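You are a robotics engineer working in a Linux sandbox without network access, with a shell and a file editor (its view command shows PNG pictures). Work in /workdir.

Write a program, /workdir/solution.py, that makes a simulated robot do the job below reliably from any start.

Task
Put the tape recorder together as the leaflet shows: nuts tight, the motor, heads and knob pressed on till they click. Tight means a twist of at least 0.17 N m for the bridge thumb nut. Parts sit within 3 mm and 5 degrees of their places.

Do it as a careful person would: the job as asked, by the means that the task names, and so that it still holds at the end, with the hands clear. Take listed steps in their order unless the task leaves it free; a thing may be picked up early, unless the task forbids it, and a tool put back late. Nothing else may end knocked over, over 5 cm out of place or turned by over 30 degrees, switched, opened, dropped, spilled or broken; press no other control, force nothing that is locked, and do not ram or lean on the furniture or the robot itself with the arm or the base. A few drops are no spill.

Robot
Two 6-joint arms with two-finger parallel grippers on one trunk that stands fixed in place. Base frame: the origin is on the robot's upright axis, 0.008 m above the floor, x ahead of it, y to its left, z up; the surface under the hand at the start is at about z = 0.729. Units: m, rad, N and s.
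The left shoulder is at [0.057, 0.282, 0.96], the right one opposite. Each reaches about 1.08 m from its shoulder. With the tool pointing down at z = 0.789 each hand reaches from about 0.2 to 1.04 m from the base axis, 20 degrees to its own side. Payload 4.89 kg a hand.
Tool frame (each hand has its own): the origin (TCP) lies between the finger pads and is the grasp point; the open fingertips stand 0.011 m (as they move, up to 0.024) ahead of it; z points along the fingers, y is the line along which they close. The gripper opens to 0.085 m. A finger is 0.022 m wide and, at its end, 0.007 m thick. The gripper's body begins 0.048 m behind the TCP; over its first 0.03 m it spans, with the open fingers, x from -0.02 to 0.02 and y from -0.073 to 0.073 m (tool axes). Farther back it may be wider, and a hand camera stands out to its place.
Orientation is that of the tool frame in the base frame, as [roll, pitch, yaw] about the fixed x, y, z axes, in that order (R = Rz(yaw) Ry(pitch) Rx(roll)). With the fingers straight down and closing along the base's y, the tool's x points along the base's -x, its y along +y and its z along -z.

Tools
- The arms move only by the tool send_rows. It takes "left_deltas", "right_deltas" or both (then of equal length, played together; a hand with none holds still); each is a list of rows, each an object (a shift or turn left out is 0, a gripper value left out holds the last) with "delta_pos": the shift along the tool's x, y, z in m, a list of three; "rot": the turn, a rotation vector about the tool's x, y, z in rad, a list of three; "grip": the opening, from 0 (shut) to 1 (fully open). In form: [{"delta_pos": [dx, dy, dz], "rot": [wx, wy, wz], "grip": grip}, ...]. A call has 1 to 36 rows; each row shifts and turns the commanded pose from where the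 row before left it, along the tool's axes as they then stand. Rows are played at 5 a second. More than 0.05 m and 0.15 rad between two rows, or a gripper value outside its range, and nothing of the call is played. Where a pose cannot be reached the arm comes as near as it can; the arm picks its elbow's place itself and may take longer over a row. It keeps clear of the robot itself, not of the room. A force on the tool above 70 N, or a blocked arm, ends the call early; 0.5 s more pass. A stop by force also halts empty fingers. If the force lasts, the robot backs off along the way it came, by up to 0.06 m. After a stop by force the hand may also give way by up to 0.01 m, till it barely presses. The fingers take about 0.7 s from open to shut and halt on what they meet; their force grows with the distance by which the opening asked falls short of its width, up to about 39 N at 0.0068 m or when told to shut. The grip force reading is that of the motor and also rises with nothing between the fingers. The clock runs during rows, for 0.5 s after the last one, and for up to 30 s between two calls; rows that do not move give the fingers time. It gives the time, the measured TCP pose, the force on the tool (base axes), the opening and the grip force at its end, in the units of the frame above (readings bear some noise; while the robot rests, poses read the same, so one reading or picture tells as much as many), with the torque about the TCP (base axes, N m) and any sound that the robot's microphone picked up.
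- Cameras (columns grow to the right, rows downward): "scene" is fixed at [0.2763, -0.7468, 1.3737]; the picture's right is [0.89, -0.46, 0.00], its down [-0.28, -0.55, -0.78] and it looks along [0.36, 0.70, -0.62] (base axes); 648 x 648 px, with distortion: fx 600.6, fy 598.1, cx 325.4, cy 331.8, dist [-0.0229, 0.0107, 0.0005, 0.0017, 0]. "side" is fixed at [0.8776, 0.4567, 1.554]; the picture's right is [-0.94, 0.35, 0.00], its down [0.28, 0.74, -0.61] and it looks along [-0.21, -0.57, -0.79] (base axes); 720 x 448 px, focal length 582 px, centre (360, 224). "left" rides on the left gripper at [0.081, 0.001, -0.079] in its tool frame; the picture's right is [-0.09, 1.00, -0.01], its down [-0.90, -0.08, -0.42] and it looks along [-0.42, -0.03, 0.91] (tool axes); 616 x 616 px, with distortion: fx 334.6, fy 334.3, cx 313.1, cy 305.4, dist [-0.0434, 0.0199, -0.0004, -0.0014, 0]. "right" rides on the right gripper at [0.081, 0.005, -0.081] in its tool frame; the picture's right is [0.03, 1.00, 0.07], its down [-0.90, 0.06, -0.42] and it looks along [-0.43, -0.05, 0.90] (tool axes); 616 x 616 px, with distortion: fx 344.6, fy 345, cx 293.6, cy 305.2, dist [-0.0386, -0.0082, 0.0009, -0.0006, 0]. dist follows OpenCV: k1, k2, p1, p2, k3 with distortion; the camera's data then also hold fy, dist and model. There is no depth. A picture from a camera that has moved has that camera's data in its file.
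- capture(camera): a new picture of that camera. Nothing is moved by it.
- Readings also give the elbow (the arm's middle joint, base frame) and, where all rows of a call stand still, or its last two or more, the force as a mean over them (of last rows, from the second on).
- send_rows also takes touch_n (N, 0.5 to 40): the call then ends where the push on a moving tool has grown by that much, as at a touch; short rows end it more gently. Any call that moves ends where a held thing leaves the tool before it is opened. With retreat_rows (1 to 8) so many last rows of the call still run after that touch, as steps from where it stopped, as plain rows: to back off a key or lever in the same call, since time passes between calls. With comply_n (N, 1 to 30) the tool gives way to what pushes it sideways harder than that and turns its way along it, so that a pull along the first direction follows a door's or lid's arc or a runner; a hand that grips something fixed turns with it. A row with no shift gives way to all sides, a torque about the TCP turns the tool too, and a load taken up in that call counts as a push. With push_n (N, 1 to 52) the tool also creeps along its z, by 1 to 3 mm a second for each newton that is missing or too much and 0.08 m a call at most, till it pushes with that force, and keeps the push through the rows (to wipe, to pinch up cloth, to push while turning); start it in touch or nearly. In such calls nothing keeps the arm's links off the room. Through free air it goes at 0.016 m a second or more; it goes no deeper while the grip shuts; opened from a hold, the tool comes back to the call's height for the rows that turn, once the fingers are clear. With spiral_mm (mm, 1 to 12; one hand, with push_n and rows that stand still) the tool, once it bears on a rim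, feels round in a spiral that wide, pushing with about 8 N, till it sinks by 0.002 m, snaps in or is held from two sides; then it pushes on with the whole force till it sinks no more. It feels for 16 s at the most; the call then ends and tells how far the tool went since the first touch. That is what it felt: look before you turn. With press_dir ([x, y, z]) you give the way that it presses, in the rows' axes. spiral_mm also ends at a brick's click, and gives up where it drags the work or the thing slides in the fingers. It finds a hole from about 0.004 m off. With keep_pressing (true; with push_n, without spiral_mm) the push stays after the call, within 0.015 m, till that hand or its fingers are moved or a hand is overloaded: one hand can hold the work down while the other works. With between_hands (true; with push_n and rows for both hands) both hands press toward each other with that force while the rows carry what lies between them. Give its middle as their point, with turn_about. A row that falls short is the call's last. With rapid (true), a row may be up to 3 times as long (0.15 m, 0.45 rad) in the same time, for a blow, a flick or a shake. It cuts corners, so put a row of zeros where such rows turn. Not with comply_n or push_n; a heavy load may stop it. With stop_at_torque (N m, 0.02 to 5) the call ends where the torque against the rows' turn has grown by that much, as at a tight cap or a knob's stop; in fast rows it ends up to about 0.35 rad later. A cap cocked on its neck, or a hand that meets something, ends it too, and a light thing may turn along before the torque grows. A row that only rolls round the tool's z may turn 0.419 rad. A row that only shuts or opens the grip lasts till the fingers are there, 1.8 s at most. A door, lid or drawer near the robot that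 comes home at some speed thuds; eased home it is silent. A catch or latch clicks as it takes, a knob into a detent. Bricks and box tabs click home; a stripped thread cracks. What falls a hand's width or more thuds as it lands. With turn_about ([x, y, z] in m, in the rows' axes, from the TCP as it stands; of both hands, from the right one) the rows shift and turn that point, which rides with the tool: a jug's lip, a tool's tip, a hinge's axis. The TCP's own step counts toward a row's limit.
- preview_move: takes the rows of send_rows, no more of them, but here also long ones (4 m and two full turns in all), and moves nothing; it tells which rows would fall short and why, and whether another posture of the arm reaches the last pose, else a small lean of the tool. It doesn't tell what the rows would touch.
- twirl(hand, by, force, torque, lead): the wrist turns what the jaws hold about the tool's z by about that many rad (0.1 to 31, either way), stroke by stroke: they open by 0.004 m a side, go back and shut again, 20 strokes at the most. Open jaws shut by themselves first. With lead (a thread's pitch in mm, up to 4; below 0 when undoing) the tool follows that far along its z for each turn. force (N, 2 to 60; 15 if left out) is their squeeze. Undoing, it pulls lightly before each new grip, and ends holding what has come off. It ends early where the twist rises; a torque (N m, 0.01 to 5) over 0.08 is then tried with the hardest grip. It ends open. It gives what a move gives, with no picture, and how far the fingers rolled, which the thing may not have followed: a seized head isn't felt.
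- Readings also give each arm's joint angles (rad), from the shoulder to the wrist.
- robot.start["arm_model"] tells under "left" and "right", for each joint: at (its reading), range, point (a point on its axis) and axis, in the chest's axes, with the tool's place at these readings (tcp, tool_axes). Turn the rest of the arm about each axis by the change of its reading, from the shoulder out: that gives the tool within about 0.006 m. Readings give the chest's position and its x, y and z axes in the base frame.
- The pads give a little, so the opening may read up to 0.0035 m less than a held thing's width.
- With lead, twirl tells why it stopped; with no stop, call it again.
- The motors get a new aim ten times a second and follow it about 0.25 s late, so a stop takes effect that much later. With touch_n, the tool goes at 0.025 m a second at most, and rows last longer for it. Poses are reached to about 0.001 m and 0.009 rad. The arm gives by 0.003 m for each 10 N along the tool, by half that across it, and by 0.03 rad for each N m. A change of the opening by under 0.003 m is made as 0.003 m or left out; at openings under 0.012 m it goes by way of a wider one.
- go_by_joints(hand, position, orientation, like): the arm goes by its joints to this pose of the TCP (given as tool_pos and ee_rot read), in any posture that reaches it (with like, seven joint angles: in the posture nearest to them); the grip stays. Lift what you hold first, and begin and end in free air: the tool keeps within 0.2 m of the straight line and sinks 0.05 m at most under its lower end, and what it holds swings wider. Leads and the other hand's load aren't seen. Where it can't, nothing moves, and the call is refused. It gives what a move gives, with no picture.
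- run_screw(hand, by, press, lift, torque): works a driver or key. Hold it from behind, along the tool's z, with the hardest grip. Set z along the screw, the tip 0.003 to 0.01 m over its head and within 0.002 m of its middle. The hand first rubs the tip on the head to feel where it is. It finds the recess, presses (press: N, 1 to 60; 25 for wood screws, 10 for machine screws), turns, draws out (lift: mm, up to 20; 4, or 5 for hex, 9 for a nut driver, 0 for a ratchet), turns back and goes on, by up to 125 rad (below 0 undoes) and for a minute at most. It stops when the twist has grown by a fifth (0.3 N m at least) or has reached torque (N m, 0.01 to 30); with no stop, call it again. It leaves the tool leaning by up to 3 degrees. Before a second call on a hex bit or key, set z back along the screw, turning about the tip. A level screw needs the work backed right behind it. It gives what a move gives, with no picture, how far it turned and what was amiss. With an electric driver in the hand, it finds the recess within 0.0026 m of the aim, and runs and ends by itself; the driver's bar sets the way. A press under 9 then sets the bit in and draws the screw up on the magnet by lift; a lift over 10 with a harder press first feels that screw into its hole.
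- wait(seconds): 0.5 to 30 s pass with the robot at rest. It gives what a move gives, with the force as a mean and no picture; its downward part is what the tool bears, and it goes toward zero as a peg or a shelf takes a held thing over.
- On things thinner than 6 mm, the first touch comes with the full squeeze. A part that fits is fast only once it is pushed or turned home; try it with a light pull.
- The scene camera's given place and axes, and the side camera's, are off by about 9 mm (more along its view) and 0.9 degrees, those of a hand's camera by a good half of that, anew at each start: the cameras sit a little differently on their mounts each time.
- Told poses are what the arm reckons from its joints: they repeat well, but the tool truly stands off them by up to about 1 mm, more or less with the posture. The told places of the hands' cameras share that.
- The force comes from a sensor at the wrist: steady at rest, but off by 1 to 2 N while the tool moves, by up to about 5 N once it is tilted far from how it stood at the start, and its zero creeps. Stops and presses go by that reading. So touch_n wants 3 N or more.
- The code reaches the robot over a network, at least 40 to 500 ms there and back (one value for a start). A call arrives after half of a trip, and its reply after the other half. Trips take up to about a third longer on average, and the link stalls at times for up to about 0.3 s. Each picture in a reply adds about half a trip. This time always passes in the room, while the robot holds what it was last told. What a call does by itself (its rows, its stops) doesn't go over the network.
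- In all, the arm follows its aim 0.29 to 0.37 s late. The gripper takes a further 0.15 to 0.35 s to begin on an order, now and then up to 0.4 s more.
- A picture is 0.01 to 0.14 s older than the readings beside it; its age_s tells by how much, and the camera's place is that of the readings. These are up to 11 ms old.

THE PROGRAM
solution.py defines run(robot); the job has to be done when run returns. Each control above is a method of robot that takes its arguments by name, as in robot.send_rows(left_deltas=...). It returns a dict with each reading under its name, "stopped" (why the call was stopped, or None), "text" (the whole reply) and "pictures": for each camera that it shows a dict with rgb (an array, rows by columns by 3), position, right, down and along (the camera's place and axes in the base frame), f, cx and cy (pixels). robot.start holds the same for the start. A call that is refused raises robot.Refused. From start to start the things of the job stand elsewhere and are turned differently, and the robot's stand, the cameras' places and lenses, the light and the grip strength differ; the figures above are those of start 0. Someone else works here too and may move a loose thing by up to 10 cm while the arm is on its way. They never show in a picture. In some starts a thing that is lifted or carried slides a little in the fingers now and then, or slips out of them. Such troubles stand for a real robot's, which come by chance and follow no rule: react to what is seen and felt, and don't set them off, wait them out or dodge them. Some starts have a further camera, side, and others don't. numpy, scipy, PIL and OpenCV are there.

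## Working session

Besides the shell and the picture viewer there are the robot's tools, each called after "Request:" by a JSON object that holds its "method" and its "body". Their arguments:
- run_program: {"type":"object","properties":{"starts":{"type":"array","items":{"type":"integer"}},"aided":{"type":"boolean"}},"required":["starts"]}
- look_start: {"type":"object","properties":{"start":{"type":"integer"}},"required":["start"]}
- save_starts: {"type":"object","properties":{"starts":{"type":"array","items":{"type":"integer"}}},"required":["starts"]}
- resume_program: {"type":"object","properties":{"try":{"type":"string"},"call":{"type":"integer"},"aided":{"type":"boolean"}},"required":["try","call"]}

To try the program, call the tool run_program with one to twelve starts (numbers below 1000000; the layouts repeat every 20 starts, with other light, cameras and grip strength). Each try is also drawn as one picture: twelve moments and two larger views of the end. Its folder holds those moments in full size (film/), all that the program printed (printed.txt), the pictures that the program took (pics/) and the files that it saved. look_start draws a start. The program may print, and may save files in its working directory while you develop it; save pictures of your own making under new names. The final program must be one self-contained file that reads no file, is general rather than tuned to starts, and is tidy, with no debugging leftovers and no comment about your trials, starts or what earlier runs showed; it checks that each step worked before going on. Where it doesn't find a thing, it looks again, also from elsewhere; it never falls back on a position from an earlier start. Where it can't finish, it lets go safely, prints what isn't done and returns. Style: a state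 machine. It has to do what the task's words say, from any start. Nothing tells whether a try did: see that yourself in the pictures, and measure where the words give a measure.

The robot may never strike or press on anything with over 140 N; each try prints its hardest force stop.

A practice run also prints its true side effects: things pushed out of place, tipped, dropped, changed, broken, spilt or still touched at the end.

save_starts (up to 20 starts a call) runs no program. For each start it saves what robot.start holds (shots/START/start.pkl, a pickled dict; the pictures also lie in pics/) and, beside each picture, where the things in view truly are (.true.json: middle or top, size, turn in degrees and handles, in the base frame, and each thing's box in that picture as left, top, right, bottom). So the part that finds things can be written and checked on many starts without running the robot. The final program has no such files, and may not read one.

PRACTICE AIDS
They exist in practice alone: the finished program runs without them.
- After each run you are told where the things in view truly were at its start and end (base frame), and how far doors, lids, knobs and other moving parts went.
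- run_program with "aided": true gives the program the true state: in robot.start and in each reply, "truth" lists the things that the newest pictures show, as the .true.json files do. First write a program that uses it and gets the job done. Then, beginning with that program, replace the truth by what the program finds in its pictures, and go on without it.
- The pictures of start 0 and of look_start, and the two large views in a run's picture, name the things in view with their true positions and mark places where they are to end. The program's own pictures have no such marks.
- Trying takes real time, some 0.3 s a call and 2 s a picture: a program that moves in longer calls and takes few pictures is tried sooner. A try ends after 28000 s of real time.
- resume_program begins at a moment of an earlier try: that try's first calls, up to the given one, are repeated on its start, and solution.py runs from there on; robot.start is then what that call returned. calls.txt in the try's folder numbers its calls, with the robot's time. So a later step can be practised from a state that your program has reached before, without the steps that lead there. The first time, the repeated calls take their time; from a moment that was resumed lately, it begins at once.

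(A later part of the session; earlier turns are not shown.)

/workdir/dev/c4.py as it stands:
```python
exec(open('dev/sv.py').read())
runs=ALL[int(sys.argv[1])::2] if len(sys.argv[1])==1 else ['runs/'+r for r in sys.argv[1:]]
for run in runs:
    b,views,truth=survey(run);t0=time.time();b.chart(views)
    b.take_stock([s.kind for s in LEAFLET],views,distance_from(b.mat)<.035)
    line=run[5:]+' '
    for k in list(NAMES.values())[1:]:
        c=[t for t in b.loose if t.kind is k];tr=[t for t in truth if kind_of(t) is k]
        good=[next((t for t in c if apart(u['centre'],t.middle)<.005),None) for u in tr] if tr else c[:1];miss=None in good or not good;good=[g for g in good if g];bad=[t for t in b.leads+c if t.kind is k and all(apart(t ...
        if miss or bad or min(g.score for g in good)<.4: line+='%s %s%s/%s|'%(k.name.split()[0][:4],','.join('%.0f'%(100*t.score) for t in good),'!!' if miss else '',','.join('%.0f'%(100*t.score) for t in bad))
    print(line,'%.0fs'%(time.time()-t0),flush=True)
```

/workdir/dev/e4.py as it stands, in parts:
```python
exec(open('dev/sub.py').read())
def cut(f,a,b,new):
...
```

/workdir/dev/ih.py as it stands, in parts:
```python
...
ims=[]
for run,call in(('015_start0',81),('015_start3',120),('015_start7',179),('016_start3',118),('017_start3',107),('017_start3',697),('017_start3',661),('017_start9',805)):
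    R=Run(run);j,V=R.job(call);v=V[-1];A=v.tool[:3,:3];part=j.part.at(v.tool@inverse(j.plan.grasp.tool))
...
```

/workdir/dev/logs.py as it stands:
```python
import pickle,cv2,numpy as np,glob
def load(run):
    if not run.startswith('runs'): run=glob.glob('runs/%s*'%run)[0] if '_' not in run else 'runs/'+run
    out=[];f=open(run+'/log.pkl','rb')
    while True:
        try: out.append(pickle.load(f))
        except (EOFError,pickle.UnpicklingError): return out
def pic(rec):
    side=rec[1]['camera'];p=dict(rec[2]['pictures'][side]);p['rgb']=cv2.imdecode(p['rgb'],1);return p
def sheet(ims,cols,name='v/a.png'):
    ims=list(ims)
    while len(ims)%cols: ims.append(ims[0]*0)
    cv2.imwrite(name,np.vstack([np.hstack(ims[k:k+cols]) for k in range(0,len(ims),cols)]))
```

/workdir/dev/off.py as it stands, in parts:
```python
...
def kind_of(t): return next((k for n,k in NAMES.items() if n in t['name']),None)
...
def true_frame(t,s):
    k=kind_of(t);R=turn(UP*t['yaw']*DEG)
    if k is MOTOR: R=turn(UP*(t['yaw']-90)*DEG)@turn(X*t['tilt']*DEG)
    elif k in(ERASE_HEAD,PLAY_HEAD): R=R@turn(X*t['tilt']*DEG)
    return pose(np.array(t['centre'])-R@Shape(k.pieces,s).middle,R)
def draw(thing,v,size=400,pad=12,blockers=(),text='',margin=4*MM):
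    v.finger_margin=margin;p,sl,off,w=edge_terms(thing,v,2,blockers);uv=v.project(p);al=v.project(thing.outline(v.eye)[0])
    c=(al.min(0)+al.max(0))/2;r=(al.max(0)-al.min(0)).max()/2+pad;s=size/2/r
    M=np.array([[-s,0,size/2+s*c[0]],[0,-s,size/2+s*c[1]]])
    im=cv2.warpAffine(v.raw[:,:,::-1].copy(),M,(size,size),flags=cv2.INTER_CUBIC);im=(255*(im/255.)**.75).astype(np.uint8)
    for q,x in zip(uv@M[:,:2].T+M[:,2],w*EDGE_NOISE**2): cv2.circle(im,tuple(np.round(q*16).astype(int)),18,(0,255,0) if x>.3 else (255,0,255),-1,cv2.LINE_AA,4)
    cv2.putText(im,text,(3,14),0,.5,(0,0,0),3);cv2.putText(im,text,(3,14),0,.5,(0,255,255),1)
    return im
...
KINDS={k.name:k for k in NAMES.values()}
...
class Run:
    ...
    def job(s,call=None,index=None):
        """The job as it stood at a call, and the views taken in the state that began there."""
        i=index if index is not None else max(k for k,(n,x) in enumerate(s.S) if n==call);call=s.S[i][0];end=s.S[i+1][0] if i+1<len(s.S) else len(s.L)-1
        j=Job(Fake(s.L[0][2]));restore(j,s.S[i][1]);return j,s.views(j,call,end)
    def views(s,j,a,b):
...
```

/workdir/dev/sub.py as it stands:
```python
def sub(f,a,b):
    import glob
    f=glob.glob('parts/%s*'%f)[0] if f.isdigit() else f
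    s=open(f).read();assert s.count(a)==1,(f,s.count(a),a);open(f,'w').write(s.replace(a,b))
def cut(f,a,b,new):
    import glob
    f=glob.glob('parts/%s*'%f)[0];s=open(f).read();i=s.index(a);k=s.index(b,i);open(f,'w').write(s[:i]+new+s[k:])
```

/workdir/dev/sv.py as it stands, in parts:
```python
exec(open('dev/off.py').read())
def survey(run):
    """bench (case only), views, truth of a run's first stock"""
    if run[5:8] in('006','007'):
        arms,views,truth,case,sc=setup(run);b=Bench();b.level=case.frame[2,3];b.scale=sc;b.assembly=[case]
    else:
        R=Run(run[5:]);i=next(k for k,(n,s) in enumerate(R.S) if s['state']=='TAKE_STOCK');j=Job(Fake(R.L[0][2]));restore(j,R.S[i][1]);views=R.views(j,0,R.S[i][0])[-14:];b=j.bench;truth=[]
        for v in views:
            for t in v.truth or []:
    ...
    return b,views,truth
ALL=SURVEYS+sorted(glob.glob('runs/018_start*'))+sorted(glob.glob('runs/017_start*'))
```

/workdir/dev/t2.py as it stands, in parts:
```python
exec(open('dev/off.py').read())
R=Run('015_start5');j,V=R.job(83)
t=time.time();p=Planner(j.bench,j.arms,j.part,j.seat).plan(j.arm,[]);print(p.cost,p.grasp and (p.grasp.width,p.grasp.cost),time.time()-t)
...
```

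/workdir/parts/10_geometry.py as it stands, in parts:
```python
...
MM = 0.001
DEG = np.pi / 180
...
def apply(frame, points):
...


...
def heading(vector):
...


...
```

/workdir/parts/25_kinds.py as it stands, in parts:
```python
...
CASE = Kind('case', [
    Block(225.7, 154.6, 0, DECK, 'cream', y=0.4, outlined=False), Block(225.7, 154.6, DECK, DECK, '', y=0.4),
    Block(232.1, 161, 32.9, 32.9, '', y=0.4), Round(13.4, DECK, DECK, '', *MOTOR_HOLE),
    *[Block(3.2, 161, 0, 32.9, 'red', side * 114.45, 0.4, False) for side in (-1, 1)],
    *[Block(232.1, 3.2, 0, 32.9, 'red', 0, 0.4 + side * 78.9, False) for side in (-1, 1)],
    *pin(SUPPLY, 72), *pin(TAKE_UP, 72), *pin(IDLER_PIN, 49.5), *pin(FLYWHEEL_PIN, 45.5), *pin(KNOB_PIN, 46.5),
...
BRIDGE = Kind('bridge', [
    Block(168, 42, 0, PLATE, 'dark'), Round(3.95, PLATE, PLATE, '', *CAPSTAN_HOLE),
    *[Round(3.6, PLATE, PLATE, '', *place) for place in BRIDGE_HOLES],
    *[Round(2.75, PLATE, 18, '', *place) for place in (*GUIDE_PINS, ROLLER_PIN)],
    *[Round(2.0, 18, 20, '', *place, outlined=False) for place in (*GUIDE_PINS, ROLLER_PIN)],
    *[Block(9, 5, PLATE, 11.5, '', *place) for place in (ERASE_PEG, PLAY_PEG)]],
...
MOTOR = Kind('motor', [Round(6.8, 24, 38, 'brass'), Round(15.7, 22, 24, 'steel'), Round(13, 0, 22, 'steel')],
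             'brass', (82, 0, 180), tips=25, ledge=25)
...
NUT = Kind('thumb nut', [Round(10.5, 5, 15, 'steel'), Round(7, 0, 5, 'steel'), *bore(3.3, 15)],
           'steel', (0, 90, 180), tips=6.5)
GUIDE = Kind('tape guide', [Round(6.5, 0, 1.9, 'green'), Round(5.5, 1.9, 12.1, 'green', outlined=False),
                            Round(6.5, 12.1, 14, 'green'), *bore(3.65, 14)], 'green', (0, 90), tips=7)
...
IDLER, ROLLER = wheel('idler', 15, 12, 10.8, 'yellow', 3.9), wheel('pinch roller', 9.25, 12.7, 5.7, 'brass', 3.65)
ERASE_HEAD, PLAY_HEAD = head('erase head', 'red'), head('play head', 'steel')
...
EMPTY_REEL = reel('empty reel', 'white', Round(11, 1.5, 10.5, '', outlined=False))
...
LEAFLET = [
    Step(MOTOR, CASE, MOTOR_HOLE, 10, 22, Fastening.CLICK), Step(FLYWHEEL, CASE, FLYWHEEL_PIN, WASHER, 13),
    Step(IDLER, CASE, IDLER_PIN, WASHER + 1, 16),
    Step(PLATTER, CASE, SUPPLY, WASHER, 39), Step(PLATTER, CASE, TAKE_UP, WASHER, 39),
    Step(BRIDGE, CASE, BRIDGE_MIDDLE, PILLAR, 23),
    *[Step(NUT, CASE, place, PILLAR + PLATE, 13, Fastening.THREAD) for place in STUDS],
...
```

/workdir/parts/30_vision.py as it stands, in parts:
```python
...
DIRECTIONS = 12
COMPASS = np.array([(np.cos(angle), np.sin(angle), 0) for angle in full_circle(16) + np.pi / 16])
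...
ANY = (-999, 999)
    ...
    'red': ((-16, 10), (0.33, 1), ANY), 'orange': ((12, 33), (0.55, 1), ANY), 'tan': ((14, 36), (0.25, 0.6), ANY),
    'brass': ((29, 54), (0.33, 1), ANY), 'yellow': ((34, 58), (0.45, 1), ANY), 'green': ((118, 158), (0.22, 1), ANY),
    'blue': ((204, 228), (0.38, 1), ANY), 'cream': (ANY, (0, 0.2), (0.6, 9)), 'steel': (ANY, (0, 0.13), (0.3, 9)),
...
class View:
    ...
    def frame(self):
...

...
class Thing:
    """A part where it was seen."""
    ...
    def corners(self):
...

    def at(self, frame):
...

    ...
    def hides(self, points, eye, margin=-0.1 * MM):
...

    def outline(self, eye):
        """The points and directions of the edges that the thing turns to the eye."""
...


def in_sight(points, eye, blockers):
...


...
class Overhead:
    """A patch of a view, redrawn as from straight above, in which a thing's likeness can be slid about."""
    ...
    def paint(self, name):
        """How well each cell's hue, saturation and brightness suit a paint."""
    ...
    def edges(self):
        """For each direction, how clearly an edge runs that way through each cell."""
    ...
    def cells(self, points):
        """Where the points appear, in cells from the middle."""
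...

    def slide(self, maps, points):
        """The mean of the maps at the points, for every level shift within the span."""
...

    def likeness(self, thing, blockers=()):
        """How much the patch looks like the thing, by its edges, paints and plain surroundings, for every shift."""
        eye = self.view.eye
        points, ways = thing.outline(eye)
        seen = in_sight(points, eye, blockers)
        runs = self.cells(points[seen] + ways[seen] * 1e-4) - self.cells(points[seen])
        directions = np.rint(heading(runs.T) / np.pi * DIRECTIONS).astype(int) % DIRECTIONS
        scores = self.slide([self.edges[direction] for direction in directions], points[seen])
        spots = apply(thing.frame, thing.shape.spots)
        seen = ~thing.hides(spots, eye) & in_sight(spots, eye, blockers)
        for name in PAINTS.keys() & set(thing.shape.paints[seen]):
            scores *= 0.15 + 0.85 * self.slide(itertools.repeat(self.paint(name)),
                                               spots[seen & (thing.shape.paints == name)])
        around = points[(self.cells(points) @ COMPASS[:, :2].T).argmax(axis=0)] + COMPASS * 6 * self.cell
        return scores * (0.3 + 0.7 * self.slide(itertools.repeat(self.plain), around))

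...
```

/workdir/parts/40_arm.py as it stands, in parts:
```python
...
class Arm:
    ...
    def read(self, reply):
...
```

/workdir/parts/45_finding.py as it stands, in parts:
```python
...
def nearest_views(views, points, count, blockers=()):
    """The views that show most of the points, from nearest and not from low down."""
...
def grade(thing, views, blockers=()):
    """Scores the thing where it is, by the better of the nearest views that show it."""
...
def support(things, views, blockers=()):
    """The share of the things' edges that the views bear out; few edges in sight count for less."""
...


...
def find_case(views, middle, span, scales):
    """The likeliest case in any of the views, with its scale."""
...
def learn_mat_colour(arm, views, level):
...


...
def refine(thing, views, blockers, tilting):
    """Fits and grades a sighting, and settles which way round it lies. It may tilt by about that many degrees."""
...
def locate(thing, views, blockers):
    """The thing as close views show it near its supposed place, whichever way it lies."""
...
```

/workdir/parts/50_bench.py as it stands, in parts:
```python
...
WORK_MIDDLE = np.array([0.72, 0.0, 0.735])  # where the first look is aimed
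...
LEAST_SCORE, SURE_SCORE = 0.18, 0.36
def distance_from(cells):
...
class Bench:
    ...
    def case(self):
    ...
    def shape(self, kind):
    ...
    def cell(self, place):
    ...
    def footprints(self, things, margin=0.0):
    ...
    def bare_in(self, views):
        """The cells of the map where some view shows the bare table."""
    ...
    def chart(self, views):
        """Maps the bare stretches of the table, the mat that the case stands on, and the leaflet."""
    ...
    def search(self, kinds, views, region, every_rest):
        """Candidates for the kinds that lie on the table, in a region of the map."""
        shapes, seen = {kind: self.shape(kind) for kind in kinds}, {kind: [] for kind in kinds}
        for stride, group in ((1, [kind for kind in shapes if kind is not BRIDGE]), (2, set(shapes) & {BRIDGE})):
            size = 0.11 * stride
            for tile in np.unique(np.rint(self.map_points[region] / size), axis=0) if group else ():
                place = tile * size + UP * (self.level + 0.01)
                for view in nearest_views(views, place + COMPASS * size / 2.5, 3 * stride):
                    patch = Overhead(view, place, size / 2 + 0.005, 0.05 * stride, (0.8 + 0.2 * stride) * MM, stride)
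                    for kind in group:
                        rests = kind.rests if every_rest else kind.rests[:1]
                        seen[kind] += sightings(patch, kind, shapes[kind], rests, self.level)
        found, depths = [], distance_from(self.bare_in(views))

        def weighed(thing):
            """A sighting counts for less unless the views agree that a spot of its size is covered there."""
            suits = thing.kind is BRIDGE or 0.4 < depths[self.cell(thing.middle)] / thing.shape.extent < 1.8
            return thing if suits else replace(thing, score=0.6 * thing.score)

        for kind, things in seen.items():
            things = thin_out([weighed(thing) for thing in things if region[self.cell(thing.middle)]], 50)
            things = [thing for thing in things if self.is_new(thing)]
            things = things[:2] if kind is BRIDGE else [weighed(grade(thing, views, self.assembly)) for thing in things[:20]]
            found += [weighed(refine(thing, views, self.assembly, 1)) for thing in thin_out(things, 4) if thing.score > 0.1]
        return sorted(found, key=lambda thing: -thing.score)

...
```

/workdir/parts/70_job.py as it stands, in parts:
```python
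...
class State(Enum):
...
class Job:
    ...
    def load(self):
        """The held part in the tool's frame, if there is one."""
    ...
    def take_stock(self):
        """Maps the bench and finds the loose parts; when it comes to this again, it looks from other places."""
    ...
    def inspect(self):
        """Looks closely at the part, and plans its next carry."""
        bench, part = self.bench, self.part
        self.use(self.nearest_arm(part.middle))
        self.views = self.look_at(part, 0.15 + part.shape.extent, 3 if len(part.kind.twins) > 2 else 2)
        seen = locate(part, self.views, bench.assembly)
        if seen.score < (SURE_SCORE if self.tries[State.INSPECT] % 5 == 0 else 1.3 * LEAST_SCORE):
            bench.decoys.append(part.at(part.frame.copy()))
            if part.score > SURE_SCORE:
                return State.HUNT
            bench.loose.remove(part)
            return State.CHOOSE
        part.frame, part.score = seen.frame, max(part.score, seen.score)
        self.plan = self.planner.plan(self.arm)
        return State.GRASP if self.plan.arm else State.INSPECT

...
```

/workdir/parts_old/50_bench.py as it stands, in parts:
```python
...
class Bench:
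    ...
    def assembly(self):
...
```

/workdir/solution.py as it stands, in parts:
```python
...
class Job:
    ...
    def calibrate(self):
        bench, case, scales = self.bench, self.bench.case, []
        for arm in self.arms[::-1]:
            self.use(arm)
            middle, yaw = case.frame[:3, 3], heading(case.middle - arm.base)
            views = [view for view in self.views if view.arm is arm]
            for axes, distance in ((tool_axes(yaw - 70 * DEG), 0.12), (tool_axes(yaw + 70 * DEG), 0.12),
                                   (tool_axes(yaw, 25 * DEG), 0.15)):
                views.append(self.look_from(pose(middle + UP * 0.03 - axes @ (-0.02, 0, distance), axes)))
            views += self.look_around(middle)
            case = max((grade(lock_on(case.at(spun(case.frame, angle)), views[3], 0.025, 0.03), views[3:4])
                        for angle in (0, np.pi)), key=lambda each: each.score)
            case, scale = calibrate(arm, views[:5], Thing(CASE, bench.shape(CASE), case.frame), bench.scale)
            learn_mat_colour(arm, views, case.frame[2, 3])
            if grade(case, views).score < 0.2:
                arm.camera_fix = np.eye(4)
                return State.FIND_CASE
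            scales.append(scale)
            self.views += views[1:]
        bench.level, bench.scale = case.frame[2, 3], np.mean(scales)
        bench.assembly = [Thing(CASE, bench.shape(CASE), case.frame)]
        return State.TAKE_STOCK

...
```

```bash
cd /workdir && cat > /tmp/a.py <<'E'
exec(open('dev/sv.py').read())
np.set_printoptions(precision=3)
ims=[]
for run,kind in(('runs/018_start13',MOTOR),('runs/018_start15',PLAY_HEAD)):
    b,V,truth=survey(run);b.chart(V)
    b.take_stock([s.kind for s in LEAFLET],V,distance_from(b.mat)<.035)
    d=distance_from(b.bare_in(V))
    tr=[t for t in truth if kind_of(t) is kind][0];T=refine(Thing(kind,b.shape(kind),true_frame(tr,b.scale)),V,b.assembly,1)
    L=([T]+[t for t in b.leads if t.kind is kind]+[T]*4)[:5]
    for t in L:
        print('%.2f'%t.score,t.middle,'tilt %.0f'%(t.tilt/DEG),'depth %.2f'%(d[b.cell(t.middle)]/t.shape.extent),[round(grade(t.at(t.frame),[v]).score,2) for v in nearest_views(V,t.corners[::3],4,b.assembly)])
    for k in (0,1): ims+=[draw(t,nearest_views(V,t.corners,3)[k],240,25) for t in L]
sheet(ims,5)
E
python /tmp/a.py
```

```text
0.31 [0.574 0.262 0.751] tilt 83 depth 0.27 [0.29, 0.22, 0.41]
0.24 [0.718 0.148 0.756] tilt 180 depth 0.54 [0.26, 0.14, 0.01, 0.32]
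0.24 [0.634 0.129 0.756] tilt 179 depth 0.54 [0.26, 0.27, 0.14, 0.19]
0.19 [0.574 0.262 0.751] tilt 83 depth 0.27 [0.29, 0.22, 0.42]
0.16 [ 0.598 -0.186  0.756] tilt 179 depth 0.69 [0.26, 0.11, 0.1, 0.12]
0.24 [ 0.865 -0.231  0.739] tilt 90 depth 1.14 [0.23, 0.25]
0.26 [ 1.024 -0.139  0.741] tilt 90 depth 1.00 [0.31, 0.31, 0.15]
0.25 [ 0.959 -0.154  0.742] tilt 179 depth 1.50 [0.33, 0.23, 0.19]
0.25 [0.796 0.471 0.741] tilt 2 depth 1.57 [0.38, 0.21, 0.15]
0.21 [0.573 0.316 0.739] tilt 90 depth 1.14 [0.24, 0.2, 0.18]
```

View /workdir/v/a.png

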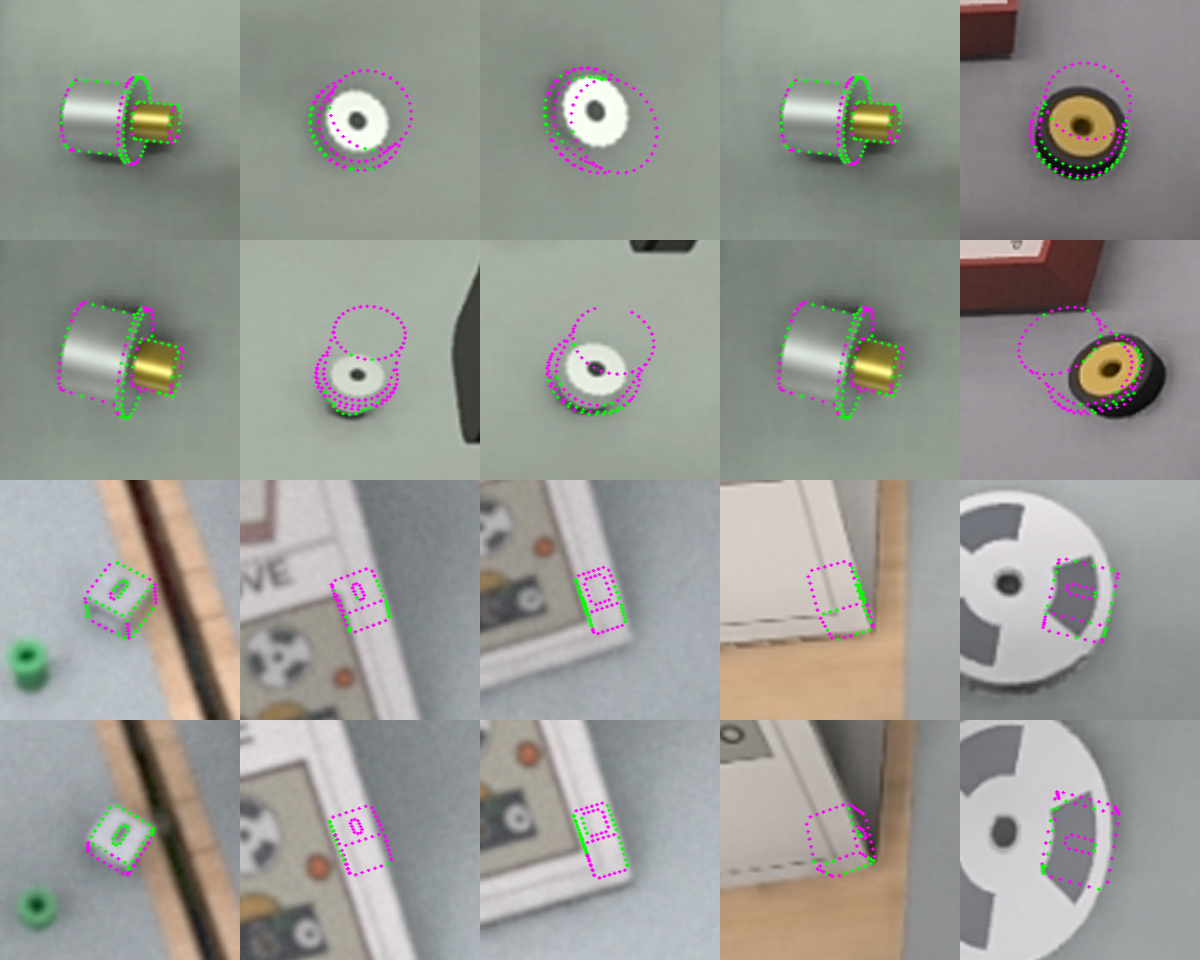

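```bash
cd /workdir && cat > /tmp/e.py <<'E'
exec(open('dev/sub.py').read())
sub('50','''        for stride, group in ((1, [kind''','''        region = region & ~self.footprints([thing for thing in self.things if thing.kind is not BRIDGE])
        for stride, group in ((1, [kind''')
E
python /tmp/e.py; cat > dev/c8.py <<'E'
exec(open('dev/sv.py').read())
out=[]
for run in ALL[int(sys.argv[1])::2]:
    b,V,truth=survey(run);b.chart(V);d=distance_from(b.bare_in(V))
    for t in truth:
        k=kind_of(t)
        if k and k is not CASE: b.loose.append(refine(Thing(k,b.shape(k),true_frame(t,b.scale)),V,b.assembly,1))
    F=b.search([MOTOR,NUT,PLAY_HEAD,ROLLER,EMPTY_REEL,ERASE_HEAD,GUIDE],V,distance_from(b.mat)<.035,True)
    for t in b.loose+F:
        near=nearest_views(V,t.corners[::3],4,b.assembly)
        out.append((run,t.kind.name,t in b.loose,grade(t,V,b.assembly).score,support([t],near,b.assembly),d[b.cell(t.middle)]/t.shape.extent,t.frame,[support([t],[v],b.assembly) for v in near]))
pickle.dump(out,open('dev/cand%s.pkl'%sys.argv[1],'wb'))
E
(python dev/c8.py 0 > /tmp/o0 2>&1 &) ; timeout 575 python dev/c8.py 1 > /tmp/o1 2>&1; cat /tmp/o0 /tmp/o1; ls dev/cand*
```

```text
dev/cand1.pkl
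```

```bash
cd /workdir && while [ ! -f dev/cand0.pkl ]; do sleep 5; done; cat > /tmp/a.py <<'E'
import pickle,numpy as np
np.set_printoptions(precision=2,suppress=True,linewidth=200)
C=pickle.load(open('dev/cand0.pkl','rb'))+pickle.load(open('dev/cand1.pkl','rb'))
for k in sorted({c[1] for c in C}):
    T=np.array([c[3:6] for c in C if c[1]==k and c[2]]);F=np.array([c[3:6] for c in C if c[1]==k and not c[2]]+[(0,0,0)])
    print(k,len(T),len(F),'depth',np.sort(T[:,2])[[0,1,-2,-1]])
    for n,f in(('like',lambda A:A[:,0]),('supp',lambda A:A[:,1]),('geo ',lambda A:np.sqrt(A[:,0]*A[:,1]))):
        print('   ',n,np.sort(f(T))[:5],np.sort(f(F))[::-1][:6])
E
python /tmp/a.py
```

```text
bridge 24 1 depth [0.   0.   0.3  0.31]
    like [0.42 0.43 0.43 0.46 0.47] [0]
    supp [0.42 0.46 0.49 0.5  0.51] [0]
    geo  [0.43 0.46 0.47 0.49 0.49] [0.]
empty reel 24 97 depth [0.23 0.35 0.81 0.84]
    like [0.44 0.48 0.53 0.53 0.55] [0.34 0.33 0.33 0.33 0.32 0.31]
    supp [0.63 0.63 0.64 0.66 0.67] [0.59 0.57 0.55 0.54 0.54 0.54]
    geo  [0.55 0.57 0.58 0.59 0.6 ] [0.43 0.42 0.41 0.41 0.41 0.4 ]
erase head 24 18 depth [0.73 0.78 1.14 1.34]
    like [0.33 0.5  0.52 0.54 0.55] [0.21 0.19 0.17 0.17 0.17 0.16]
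    supp [0.5  0.54 0.62 0.63 0.67] [0.52 0.47 0.47 0.46 0.44 0.42]
    geo  [0.45 0.54 0.56 0.58 0.59] [0.31 0.3  0.29 0.27 0.26 0.26]
flywheel 24 1 depth [0.68 0.68 0.8  0.81]
    like [0.44 0.46 0.49 0.52 0.54] [0]
    supp [0.65 0.66 0.67 0.68 0.69] [0]
    geo  [0.54 0.56 0.6  0.6  0.64] [0.]
full reel 24 1 depth [0.73 0.73 0.88 0.88]
    like [0.42 0.51 0.51 0.52 0.52] [0]
    supp [0.66 0.67 0.68 0.68 0.68] [0]
    geo  [0.54 0.59 0.59 0.6  0.6 ] [0.]
idler 24 1 depth [0.77 0.78 0.95 0.95]
    like [0.52 0.59 0.59 0.61 0.62] [0]
    supp [0.63 0.68 0.7  0.71 0.71] [0]
    geo  [0.61 0.62 0.66 0.68 0.69] [0.]
motor 24 97 depth [0.27 0.57 0.82 0.82]
    like [0.25 0.26 0.29 0.29 0.31] [0.19 0.19 0.18 0.18 0.17 0.17]
    supp [0.43 0.43 0.52 0.53 0.55] [0.46 0.44 0.42 0.42 0.42 0.42]
    geo  [0.33 0.38 0.38 0.39 0.4 ] [0.28 0.26 0.26 0.25 0.25 0.25]
pinch roller 24 72 depth [0.   0.35 1.04 1.12]
    like [0.37 0.49 0.52 0.52 0.53] [0.3  0.29 0.26 0.25 0.24 0.24]
    supp [0.6  0.62 0.62 0.66 0.67] [0.63 0.63 0.58 0.58 0.58 0.56]
    geo  [0.55 0.57 0.59 0.6  0.61] [0.42 0.41 0.38 0.36 0.36 0.36]
platter 48 1 depth [0.32 0.67 0.9  0.92]
    like [0.31 0.46 0.54 0.54 0.54] [0]
    supp [0.55 0.61 0.62 0.62 0.63] [0]
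    geo  [0.44 0.55 0.57 0.58 0.59] [0.]
play head 24 97 depth [0.8  0.82 1.11 1.14]
    like [0.24 0.41 0.47 0.49 0.5 ] [0.48 0.47 0.47 0.47 0.45 0.43]
    supp [0.53 0.55 0.57 0.59 0.6 ] [0.6  0.6  0.6  0.57 0.56 0.55]
    geo  [0.36 0.47 0.53 0.55 0.56] [0.53 0.52 0.5  0.5  0.5  0.48]
tape guide 48 2 depth [0.63 0.66 1.16 1.26]
    like [0.33 0.33 0.39 0.4  0.4 ] [0.1 0. ]
    supp [0.46 0.53 0.54 0.56 0.56] [0.29 0.  ]
    geo  [0.42 0.46 0.46 0.48 0.48] [0.17 0.  ]
thumb nut 48 97 depth [0.32 0.42 0.98 1.02]
    like [0.45 0.51 0.52 0.52 0.53] [0.44 0.43 0.42 0.42 0.42 0.41]
    supp [0.46 0.53 0.53 0.58 0.59] [0.54 0.53 0.53 0.53 0.52 0.52]
    geo  [0.54 0.56 0.57 0.58 0.58] [0.46 0.45 0.45 0.44 0.44 0.43]
```

```bash
cd /workdir && cat > /tmp/a.py <<'E'
exec(open('dev/sv.py').read())
C=pickle.load(open('dev/cand0.pkl','rb'))+pickle.load(open('dev/cand1.pkl','rb'))
ims=[]
for k,n in(('play head',12),('thumb nut',6)):
    for c in sorted([c for c in C if c[1]==k and not c[2]],key=lambda c:-c[3])[:n]:
        b,V,_=survey(c[0]);t=Thing(KINDS[k],b.shape(KINDS[k]),c[6])
        ims.append(draw(t,nearest_views(V,t.corners,3)[0],200,35,text='%s %.2f d%.1f'%(c[0][14:],c[3],c[5])));print(np.array(c[7]),end='')
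    F=np.array([c[3]*(1 if .4<c[5]<1.8 else .6) for c in C if c[1]==k and not c[2]]);print(np.sort(F)[::-1][:12])
sheet(ims,6)
E
python /tmp/a.py
```

```text
[0.4 0.3][0.6 0.3 0.5][0.6 0.5][0.6 0.5 0.5][0.5 0.2][0.5 0.5][0.6 0.5 0.6][0.6 0.6][0.5 0.4 0.5][0.6 0.5 0.5 0.2][0.5 0.4 0.5 0.2][0.4 0.6][0.5 0.5 0.5 0.5 0.4 0.4 0.4 0.4 0.4 0.4 0.4 0.4]
[0.5 0.3][0.5 0.5 0.5 0.3][0.5 0.2][0.5 0.4][0.5 0.3 0.3][0.3 0.5][0.4 0.4 0.4 0.4 0.4 0.4 0.4 0.4 0.4 0.4 0.4 0.4]
```

View /workdir/v/a.png

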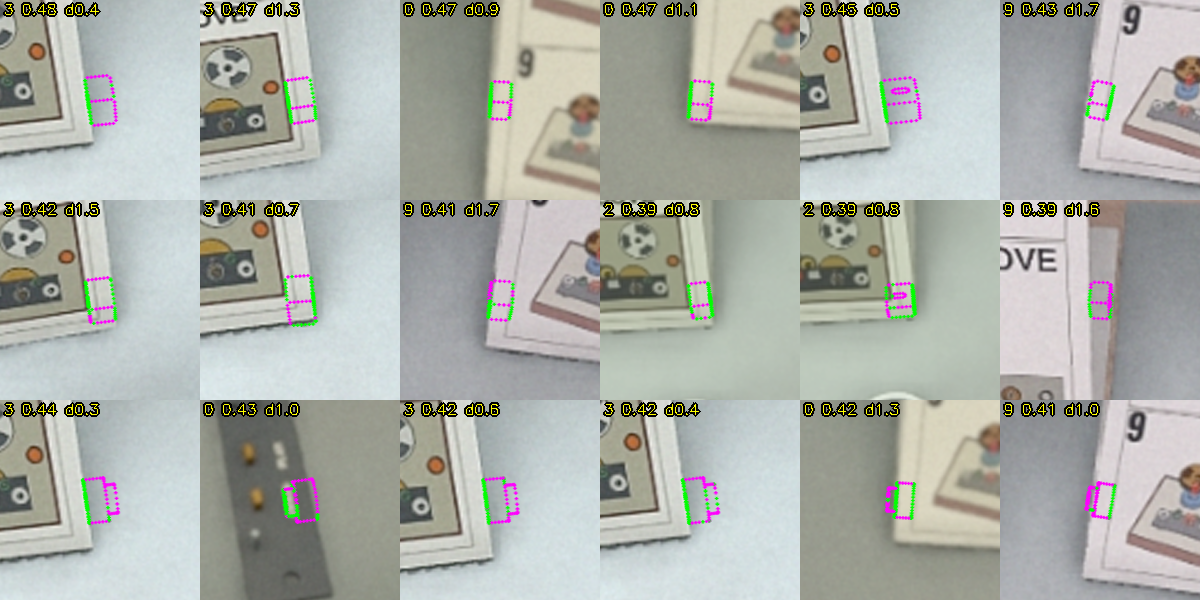

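```bash
cd /workdir && cat > /tmp/e.py <<'E'
exec(open('dev/sub.py').read())
cut('30','    def likeness(','        spots = apply(thing.frame','''    def tracing(self, points, ways):
        """How clearly edges run through the points, for every shift; those across the main direction must show too."""
        angles = heading((self.cells(points + ways * 1e-4) - self.cells(points)).T)
        directions = np.rint(angles / np.pi * DIRECTIONS).astype(int) % DIRECTIONS
        main = np.cos(2 * angles - np.angle(np.exp(2j * angles).sum())) > 0
        along, across = (self.slide([self.edges[each] for each in directions[group]], points[group])
                         for group in (main, ~main))
        return 2 * along * across / (along + across + 1e-6)

    def likeness(self, thing, blockers=()):
        """How much the patch looks like the thing, by its edges, paints and plain surroundings, for every shift."""
        eye = self.view.eye
        points, ways = thing.outline(eye)
        seen = in_sight(points, eye, blockers)
        scores = self.tracing(points[seen], ways[seen])
''')
E
python /tmp/e.py; cat > dev/c9.py <<'E'
import pickle,numpy as np
np.set_printoptions(precision=2,suppress=True,linewidth=200)
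C=pickle.load(open('dev/cand0.pkl','rb'))+pickle.load(open('dev/cand1.pkl','rb'))
for k in sorted({c[1] for c in C}):
    T=np.array([c[3:6] for c in C if c[1]==k and c[2]]);F=np.array([c[3:6] for c in C if c[1]==k and not c[2]]+[(0,0,0)])
    print(k,len(T),len(F),*['%s %s %s'%(n,np.sort(f(T))[:4],np.sort(f(F))[::-1][:4]) for n,f in(('like',lambda A:A[:,0]),('geo',lambda A:np.sqrt(A[:,0]*A[:,1])))])
E
rm dev/cand?.pkl; (python dev/c8.py 0 > /tmp/o0 2>&1 &) ; python dev/c8.py 1 > /tmp/o1 2>&1; cat /tmp/o0 /tmp/o1;  while [ ! -f dev/cand0.pkl ]; do sleep 5; done; python dev/c9.py
```

```text
Still running in the background as job /tmp/bash_jobs.1000/c8157c371539 (pid 6085).
```

```bash
J=/tmp/bash_jobs.1000/c8157c371539; while [ ! -f $J/rc ]; do sleep 5; done; cat $J/stdout $J/stderr; cd /workdir; cat dev/l1.py; ls dev
```

```text
bridge 24 1 like [0.41 0.43 0.44 0.45] [0] geo [0.43 0.46 0.47 0.49] [0.]
empty reel 24 97 like [0.44 0.47 0.53 0.53] [0.22 0.22 0.19 0.19] geo [0.54 0.57 0.58 0.59] [0.28 0.27 0.27 0.27]
erase head 24 13 like [0.33 0.47 0.52 0.53] [0.21 0.19 0.16 0.16] geo [0.45 0.54 0.56 0.57] [0.31 0.29 0.26 0.26]
flywheel 24 1 like [0.4  0.44 0.46 0.51] [0] geo [0.52 0.54 0.59 0.59] [0.]
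full reel 24 1 like [0.42 0.51 0.51 0.51] [0] geo [0.53 0.59 0.59 0.6 ] [0.]
idler 24 1 like [0.51 0.58 0.59 0.61] [0] geo [0.61 0.62 0.66 0.68] [0.]
motor 24 89 like [0.25 0.26 0.29 0.3 ] [0.18 0.17 0.17 0.17] geo [0.33 0.38 0.39 0.4 ] [0.27 0.25 0.25 0.25]
pinch roller 24 18 like [0.37 0.49 0.51 0.52] [0.29 0.19 0.18 0.16] geo [0.55 0.57 0.59 0.59] [0.32 0.32 0.31 0.27]
platter 48 1 like [0.31 0.46 0.54 0.54] [0] geo [0.44 0.55 0.57 0.58] [0.]
play head 24 97 like [0.24 0.39 0.47 0.49] [0.3  0.3  0.29 0.29] geo [0.36 0.46 0.53 0.54] [0.43 0.41 0.39 0.39]
tape guide 48 1 like [0.31 0.32 0.38 0.38] [0] geo [0.42 0.45 0.46 0.46] [0.]
thumb nut 48 97 like [0.45 0.5  0.52 0.52] [0.29 0.28 0.28 0.26] geo [0.54 0.56 0.57 0.57] [0.39 0.36 0.36 0.34]
exec(open('dev/off.py').read())
for run in sys.argv[1:]:
  R=Run(run);out=[];T=0
  for i,(c,s) in enumerate(R.S):
    if s['state']=='INSPECT':
      j,V=R.job(index=i)
      if not V: continue
      t0=time.time();f=locate(j.part,V,j.bench.assembly);T=max(T,time.time()-t0);k=f.kind
      ts=[t for v in V for t in v.truth if kind_of(t) is k];t=min(ts,key=lambda t:apart(t['centre'],f.middle),default=None);o='%s %.2f'%(k.name[:3],f.score)
      if t:
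        d=(t['centre']-f.middle)*1000
        if abs(d).max()>1.7 or abs(f.tilt/DEG-t['tilt'])>2.5: o+=' %s t%.0f/%d'%(d.round(1),f.tilt/DEG,t['tilt'])
        if k.spins==2 and t['tilt']==90 and true_frame(t,1)[:3,2]@f.frame[:3,2]<.98: o+=' AXIS'
      else: o+=' t%.0f'%(f.tilt/DEG)
      out.append(o)
  print(run,' | '.join(out),'%.0fs'%T,flush=True)
base0.py
bench0.pkl
bench1.pkl
bench12.pkl
bench14.pkl
bench16.pkl
bench18.pkl
bench2.pkl
bench3.pkl
bench5.pkl
bench7.pkl
bench8.pkl
bench9.pkl
c1.py
c2.py
c3.py
c4.py
c5.py
c6.py
c7.py
c8.py
c9.py
calib.pkl
calls.py
cam.py
cand0.pkl
cand1.pkl
case_fit.pkl
e1.py
e2.py
e3.py
e4.py
h1.py
h2.py
h3.py
ih.py
ih2.py
l1.py
lf.py
logs.py
m1.py
m2.py
m3.py
meas.py
mech.py
off.py
p1.py
p2.py
p3.py
r1.py
rec.py
s1.py
s2.py
sl.py
sub.py
sv.py
t1.py
t2.py
t3.py
t4.py
t5.py
t6.py
t7.py
tail.py
view0.py
```

```bash
cd /workdir && cat > /tmp/e.py <<'E'
exec(open('dev/sub.py').read())
sub('50','''        found, depths = [], distance_from(self.bare_in(views))
''','''        leaflet = np.zeros_like(region)
        leaflet[self.cell(np.vstack([self.boards, self.fringes]))] = True
        found, depths = [], distance_from(self.bare_in(views)) * (distance_from(leaflet) > 0.012)
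''')
sub('50','''"""A sighting counts for less unless the views agree that a spot of its size is covered there."""''','''"""A sighting counts for less by the leaflet, or unless the views agree that a spot of its size is covered."""''')
sub('50','0.4 < depths','0.2 < depths')
E
python /tmp/e.py; (python dev/c4.py 018_start13 007_start0 017_start9 006_start5 > /tmp/o0 2>&1 &) ; python dev/c4.py 018_start15 018_start4 018_start17 007_start16; sleep 15; cat /tmp/o0
```

```text
018_start15 moto 31/|tape 42,32/|pinc 37/|play 28/21| 84s
018_start4 moto 38/| 70s
018_start17 moto 36/15,10|tape 45,29/|eras 34/| 83s
007_start16 moto 33/10|tape 53,32/|full 39/| 91s
018_start13 moto 31/14,11,10| 77s
007_start0 moto 25/18,17,15| 80s
017_start9 moto 32/14,11|plat 31,59/| 81s
006_start5 moto 29/14,11| 73s
```

```bash
cd /workdir && cat > /tmp/a.py <<'E'
exec(open('dev/off.py').read())
ims=[]
for run in ('015_start0','015_start5','016_start5','018_start13','018_start15','018_start7'):
  R=Run(run)
  i=next(i for i,(c,s) in enumerate(R.S) if s['state']=='INSPECT')
  j,V=R.job(index=i);t=locate(j.part,V,j.bench.assembly);o=''
  for v in V:
    p=Overhead(v,t.middle,0,.05,.6*MM);pts,w=t.outline(v.eye);spots=apply(t.frame,t.shape.spots);seen=~t.hides(spots,v.eye)
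    around = pts[(p.cells(pts) @ COMPASS[:, :2].T).argmax(axis=0)] + COMPASS * 6 * p.cell
    o+=' | e%.2f '%p.tracing(pts,w).max()+' '.join('%s %.2f'%(n,p.slide(itertools.repeat(p.paint(n)),spots[seen&(t.shape.paints==n)]).max()) for n in('brass','steel'))+' plain %.2f'%p.slide(itertools.repeat(p.plain),around).max()+' cells '+' '.join('%.2f'%Overhead(v,t.middle,1.2*MM,.05,c*MM).likeness(t).max() for c in(.6,.8,1,1.2))
    ims.append(draw(t,v,200))
  print(run,'%.2f'%t.score,o)
sheet(ims,6)
E
python /tmp/a.py & python dev/l1.py 018_start15; wait
```

```text
015_start0 0.29  | e0.44 brass 0.97 steel 0.67 plain 0.74 cells 0.25 0.26 0.27 0.25 | e0.38 brass 1.00 steel 0.92 plain 0.82 cells 0.31 0.32 0.31 0.30
015_start5 0.33  | e0.45 brass 0.42 steel 0.98 plain 1.00 cells 0.29 0.29 0.29 0.33 | e0.55 brass 0.67 steel 1.00 plain 0.89 cells 0.37 0.46 0.41 0.37
016_start5 0.39  | e0.44 brass 0.46 steel 0.99 plain 0.99 cells 0.39 0.36 0.34 0.36 | e0.57 brass 0.67 steel 1.00 plain 0.91 cells 0.38 0.41 0.38 0.37
018_start13 0.44  | e0.50 brass 0.55 steel 0.99 plain 0.96 cells 0.34 0.33 0.35 0.33 | e0.57 brass 1.00 steel 1.00 plain 0.88 cells 0.52 0.55 0.55 0.51
018_start15 0.45  | e0.53 brass 1.00 steel 0.93 plain 0.94 cells 0.48 0.51 0.51 0.49 | e0.56 brass 0.80 steel 0.88 plain 0.99 cells 0.41 0.41 0.35 0.38
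018_start7 0.51  | e0.60 brass 1.00 steel 0.99 plain 0.82 cells 0.52 0.50 0.44 0.42 | e0.62 brass 1.00 steel 0.91 plain 0.81 cells 0.50 0.50 0.49 0.44
018_start15 mot 0.45 | mot 0.44 | fly 0.65 | idl 0.59 | pla 0.56 | pla 0.60 | bri 0.49 | thu 0.57 | thu 0.58 | pla 0.07 [-113.4  -77.    -4.9] t78/90 AXIS | pla 0.10 [ 207.2 -285.   -45.6] t82/90 AXIS | pla 0.05 [ 221.4 -164.3    8.9] t61/90 AXIS | pla 0.06 [ 219.8 -272.6  -37.9] t34/90 AXIS | pla 0.13 [ 200.4 -203.8  -32.4] t96/90 AXIS | pla 0.04 [ 204.2 -274.7  -31.5] t91/90 AXIS | pla 0.18 [ 164.3 -178.3  -24.3] t22/90 AXIS | pla 0.04 [ 221.2 -311.9  -31.1] t112/90 AXIS | pla 0.10 [ 151.2 -184.   -38.6] t89/90 AXIS | pla 0.13 [ 205.6 -279.7  -50. ] t132/90 AXIS | pla 0.09 [ 149.5 -227.8  -35.5] t132/90 AXIS | pla 0.04 [ 142.7 -165.2    3.6] t149/90 AXIS | pla 0.05 [  72.2 -270.6  -37.2] t33/90 AXIS | pla 0.10 [ 164.8 -267.1  -73.8] t118/90 AXIS | pla 0.10 [ 180.7 -249.4  -67.8] t37/90 AXIS | pla 0.04 [  76.3 -169.2   -9. ] t150/90 AXIS | pla 0.08 [ 202.4 -261.4  -54.8] t40/90 AXIS | pla 0.14 [ 209.4 -266.4  -35. ] t143/90 AXIS 7s
```

View /workdir/v/a.png

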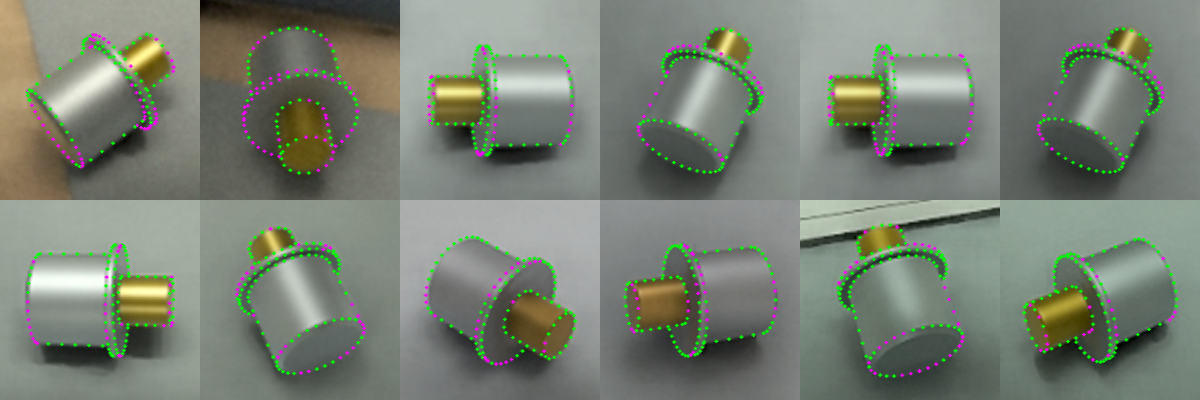

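```bash
cd /workdir && cat > /tmp/e.py <<'E'
exec(open('dev/sub.py').read())
sub('70','(SURE_SCORE if self.tries[State.INSPECT] % 5 == 0 else 1.3 * LEAST_SCORE)','LEAST_SCORE * (1 if self.tries[State.INSPECT] % 5 else 1.5)')
sub('30',"'brass': ((29, 54), (0.33, 1), ANY)","'brass': ((29, 56), (0.26, 1), ANY)")
E
python /tmp/e.py; cat dev/p1.py | head -20; cat > /tmp/a.py <<'E'
exec(open('dev/off.py').read())
for run in sorted(glob.glob('runs/01[78]_*')):
    R=Run(run[5:]);j,V=R.job(index=0)
    for a in j.arms: learn_mat_colour(a,V,.735)
    c,s=find_case(V,WORK_MIDDLE,.33,np.arange(0.89, 1.12, 0.037));j2,_=R.job(index=2);V=R.views(j2,0,R.S[2][0])
    o=[]
    for i,(n,st) in enumerate(R.S[:-1]):
        if st['state']=='CHECK' and R.S[i+1][1]['state']=='CHOOSE' and run[-2:] in('t3','17'):
            j,W=R.job(index=i);k,_=R.job(index=i+1);o.append('%.2f'%grade(k.bench.assembly[-1],W,k.bench.assembly[:-1]).score)
    print(run,'%.2f'%c.score,(c.middle-j2.bench.case.middle)*1000,'%.2f'%(c.frame[:3,0]@j2.bench.case.frame[:3,0]),['%.2f'%grade(j2.bench.case,[v for v in V if v.arm is a]).score for a in j2.arms],*o)
E
python /tmp/a.py
```

```text
exec(open('dev/off.py').read())
for run in SURVEYS:
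    n=int(run[14:]);j=Job(Fake(pickle.load(open('shots/%d/start.pkl'%n,'rb'))));b=j.bench=bench_of(n);line='%d: '%n;T=0
    while j.steps:
        parts=[t for t in b.loose if t.kind is j.step.kind]
        if not parts: b.assembly.append(Thing(j.step.kind,b.shape(j.step.kind),j.seat));j.steps.pop(0);continue
        j.choose();line+=j.part.kind.name[:3]
        for k in range(4):
            t0=time.time();p=j.planner.plan(j.nearest_arm(j.part.middle),[]);T=max(T,time.time()-t0)
            if not p.arm: line+=' NONE';break
            line+=' %s%.1f'%(p.arm.side[0],p.cost)+('/%.0f'%(np.arccos(min(1,-p.pick[2,2]))/DEG) if p.pick[2,2]>-.99 else '');j.part.frame=p.put@inverse(p.grasp.tool);j.arm=p.arm
            if p.to_seat: break
        line+='|';j.part.frame=j.seat;b.loose.remove(j.part);b.assembly.append(j.part);j.steps.pop(0)
    print(line,'%.0fs'%T,flush=True)
runs/017_start10 0.21 [-10.   -2.8   6.1] 1.00 ['0.33', '0.21']
runs/017_start11 0.28 [  7.3  -9.4 -10.3] 1.00 ['0.42', '0.32']
runs/017_start3 0.20 [-1.3  7.9 -5.9] 1.00 ['0.38', '0.26'] 0.61 0.60 0.48 0.51 0.55 0.39 0.41 0.41 0.34 0.52 0.26 0.34
runs/017_start9 0.22 [-4.2  6.4  2.6] 1.00 ['0.35', '0.20']
runs/018_start13 0.35 [6.9 0.6 0.3] 1.00 ['0.32', '0.38']
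runs/018_start14 0.19 [-0.9 -0.2 -7.3] 1.00 ['0.29', '0.25']
runs/018_start15 0.21 [ 8.5  1.2 -2.7] 1.00 ['0.41', '0.35']
runs/018_start17 0.21 [ 3.3  2.3 -7.7] 1.00 ['0.33', '0.33'] 0.68 0.55 0.49 0.51 0.50 0.33 0.42 0.37 0.43 0.38 0.31 0.36 0.45 0.33 0.46 0.46
runs/018_start19 0.37 [-5.6  2.6  3.8] 1.00 ['0.38', '0.30']
runs/018_start3 0.20 [ 3.4 13.9 -4.2] 1.00 ['0.39', '0.27'] 0.58 0.64 0.47 0.50 0.59 0.41 0.40 0.37 0.44 0.53 0.34 0.30 0.43 0.31 0.45 0.47
runs/018_start4 0.25 [ 6.1 -6.3 -8. ] 1.00 ['0.42', '0.30']
runs/018_start7 0.30 [-4.1 -3.2  2.1] 1.00 ['0.35', '0.31']
```

```bash
cd /workdir && grep -h "CALIBRATE>" runs/01*/trace.txt | sed 's/.*: //' | tr '\n' ' '; cat > /tmp/e.py <<'E'
exec(open('dev/sub.py').read())
sub('70','if grade(case, views).score < 0.2:','if grade(case, views).score < 0.14:')
sub('dev/p1.py','j.part.middle),[])','j.part.middle))')
E
python /tmp/e.py; python dev/p1.py 2>&1 | grep -c NONE; python build.py; cat build.py; python -c "
import ast;ast.parse(open('solution.py').read())"
```

```text
s0.46; s0.36 s0.43; s0.33 s0.45; s0.38 s0.42; s0.35 s0.37; s0.40 s0.37; s0.45 s0.31; s0.39 s0.28; s0.37 s0.39; s0.37 s0.35; s0.41 s0.30; s0.39 s0.35; s0.36 s0.43; s0.36 s0.35; s0.44 s0.34; s0.41 s0.36; s0.37 s0.42; s0.36 s0.29; s0.32 s0.41; s0.47 s0.42; s0.36 s0.31; s0.40 s0.36; s0.42 s0.38; s0.45 s0.48; s0.39 0
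2078 lines
import sys,glob,pickle
a=dict(x.split('=') for x in sys.argv[1:] if '=' in x)
s=''.join(open(f).read() for f in sorted(glob.glob('parts/*.py')))
if 'final' not in sys.argv:
    snap=None
    if 'run' in a:
        f=open('runs/%s/snaps.pkl'%a['run'],'rb')
        try:
            while True:
                n,x=pickle.load(f)
                if n==int(a['call']): snap=x
        except EOFError: pass
        snap['state']=a.get('state',snap['state']);print(snap['state']);snap=pickle.dumps(snap)
    import zlib,base64
    s+=open('dev/rec.py').read()+'\nimport zlib,base64\nUNTIL=%s\nRESUME=%s\n'%(a.get('until',99),snap and 'zlib.decompress(base64.b64decode(%r))'%base64.b64encode(zlib.compress(snap)))+open('dev/tail.py').read()
open('solution.py','w').write(s);compile(s,'s','exec');print(s.count('\n'),'lines')
```

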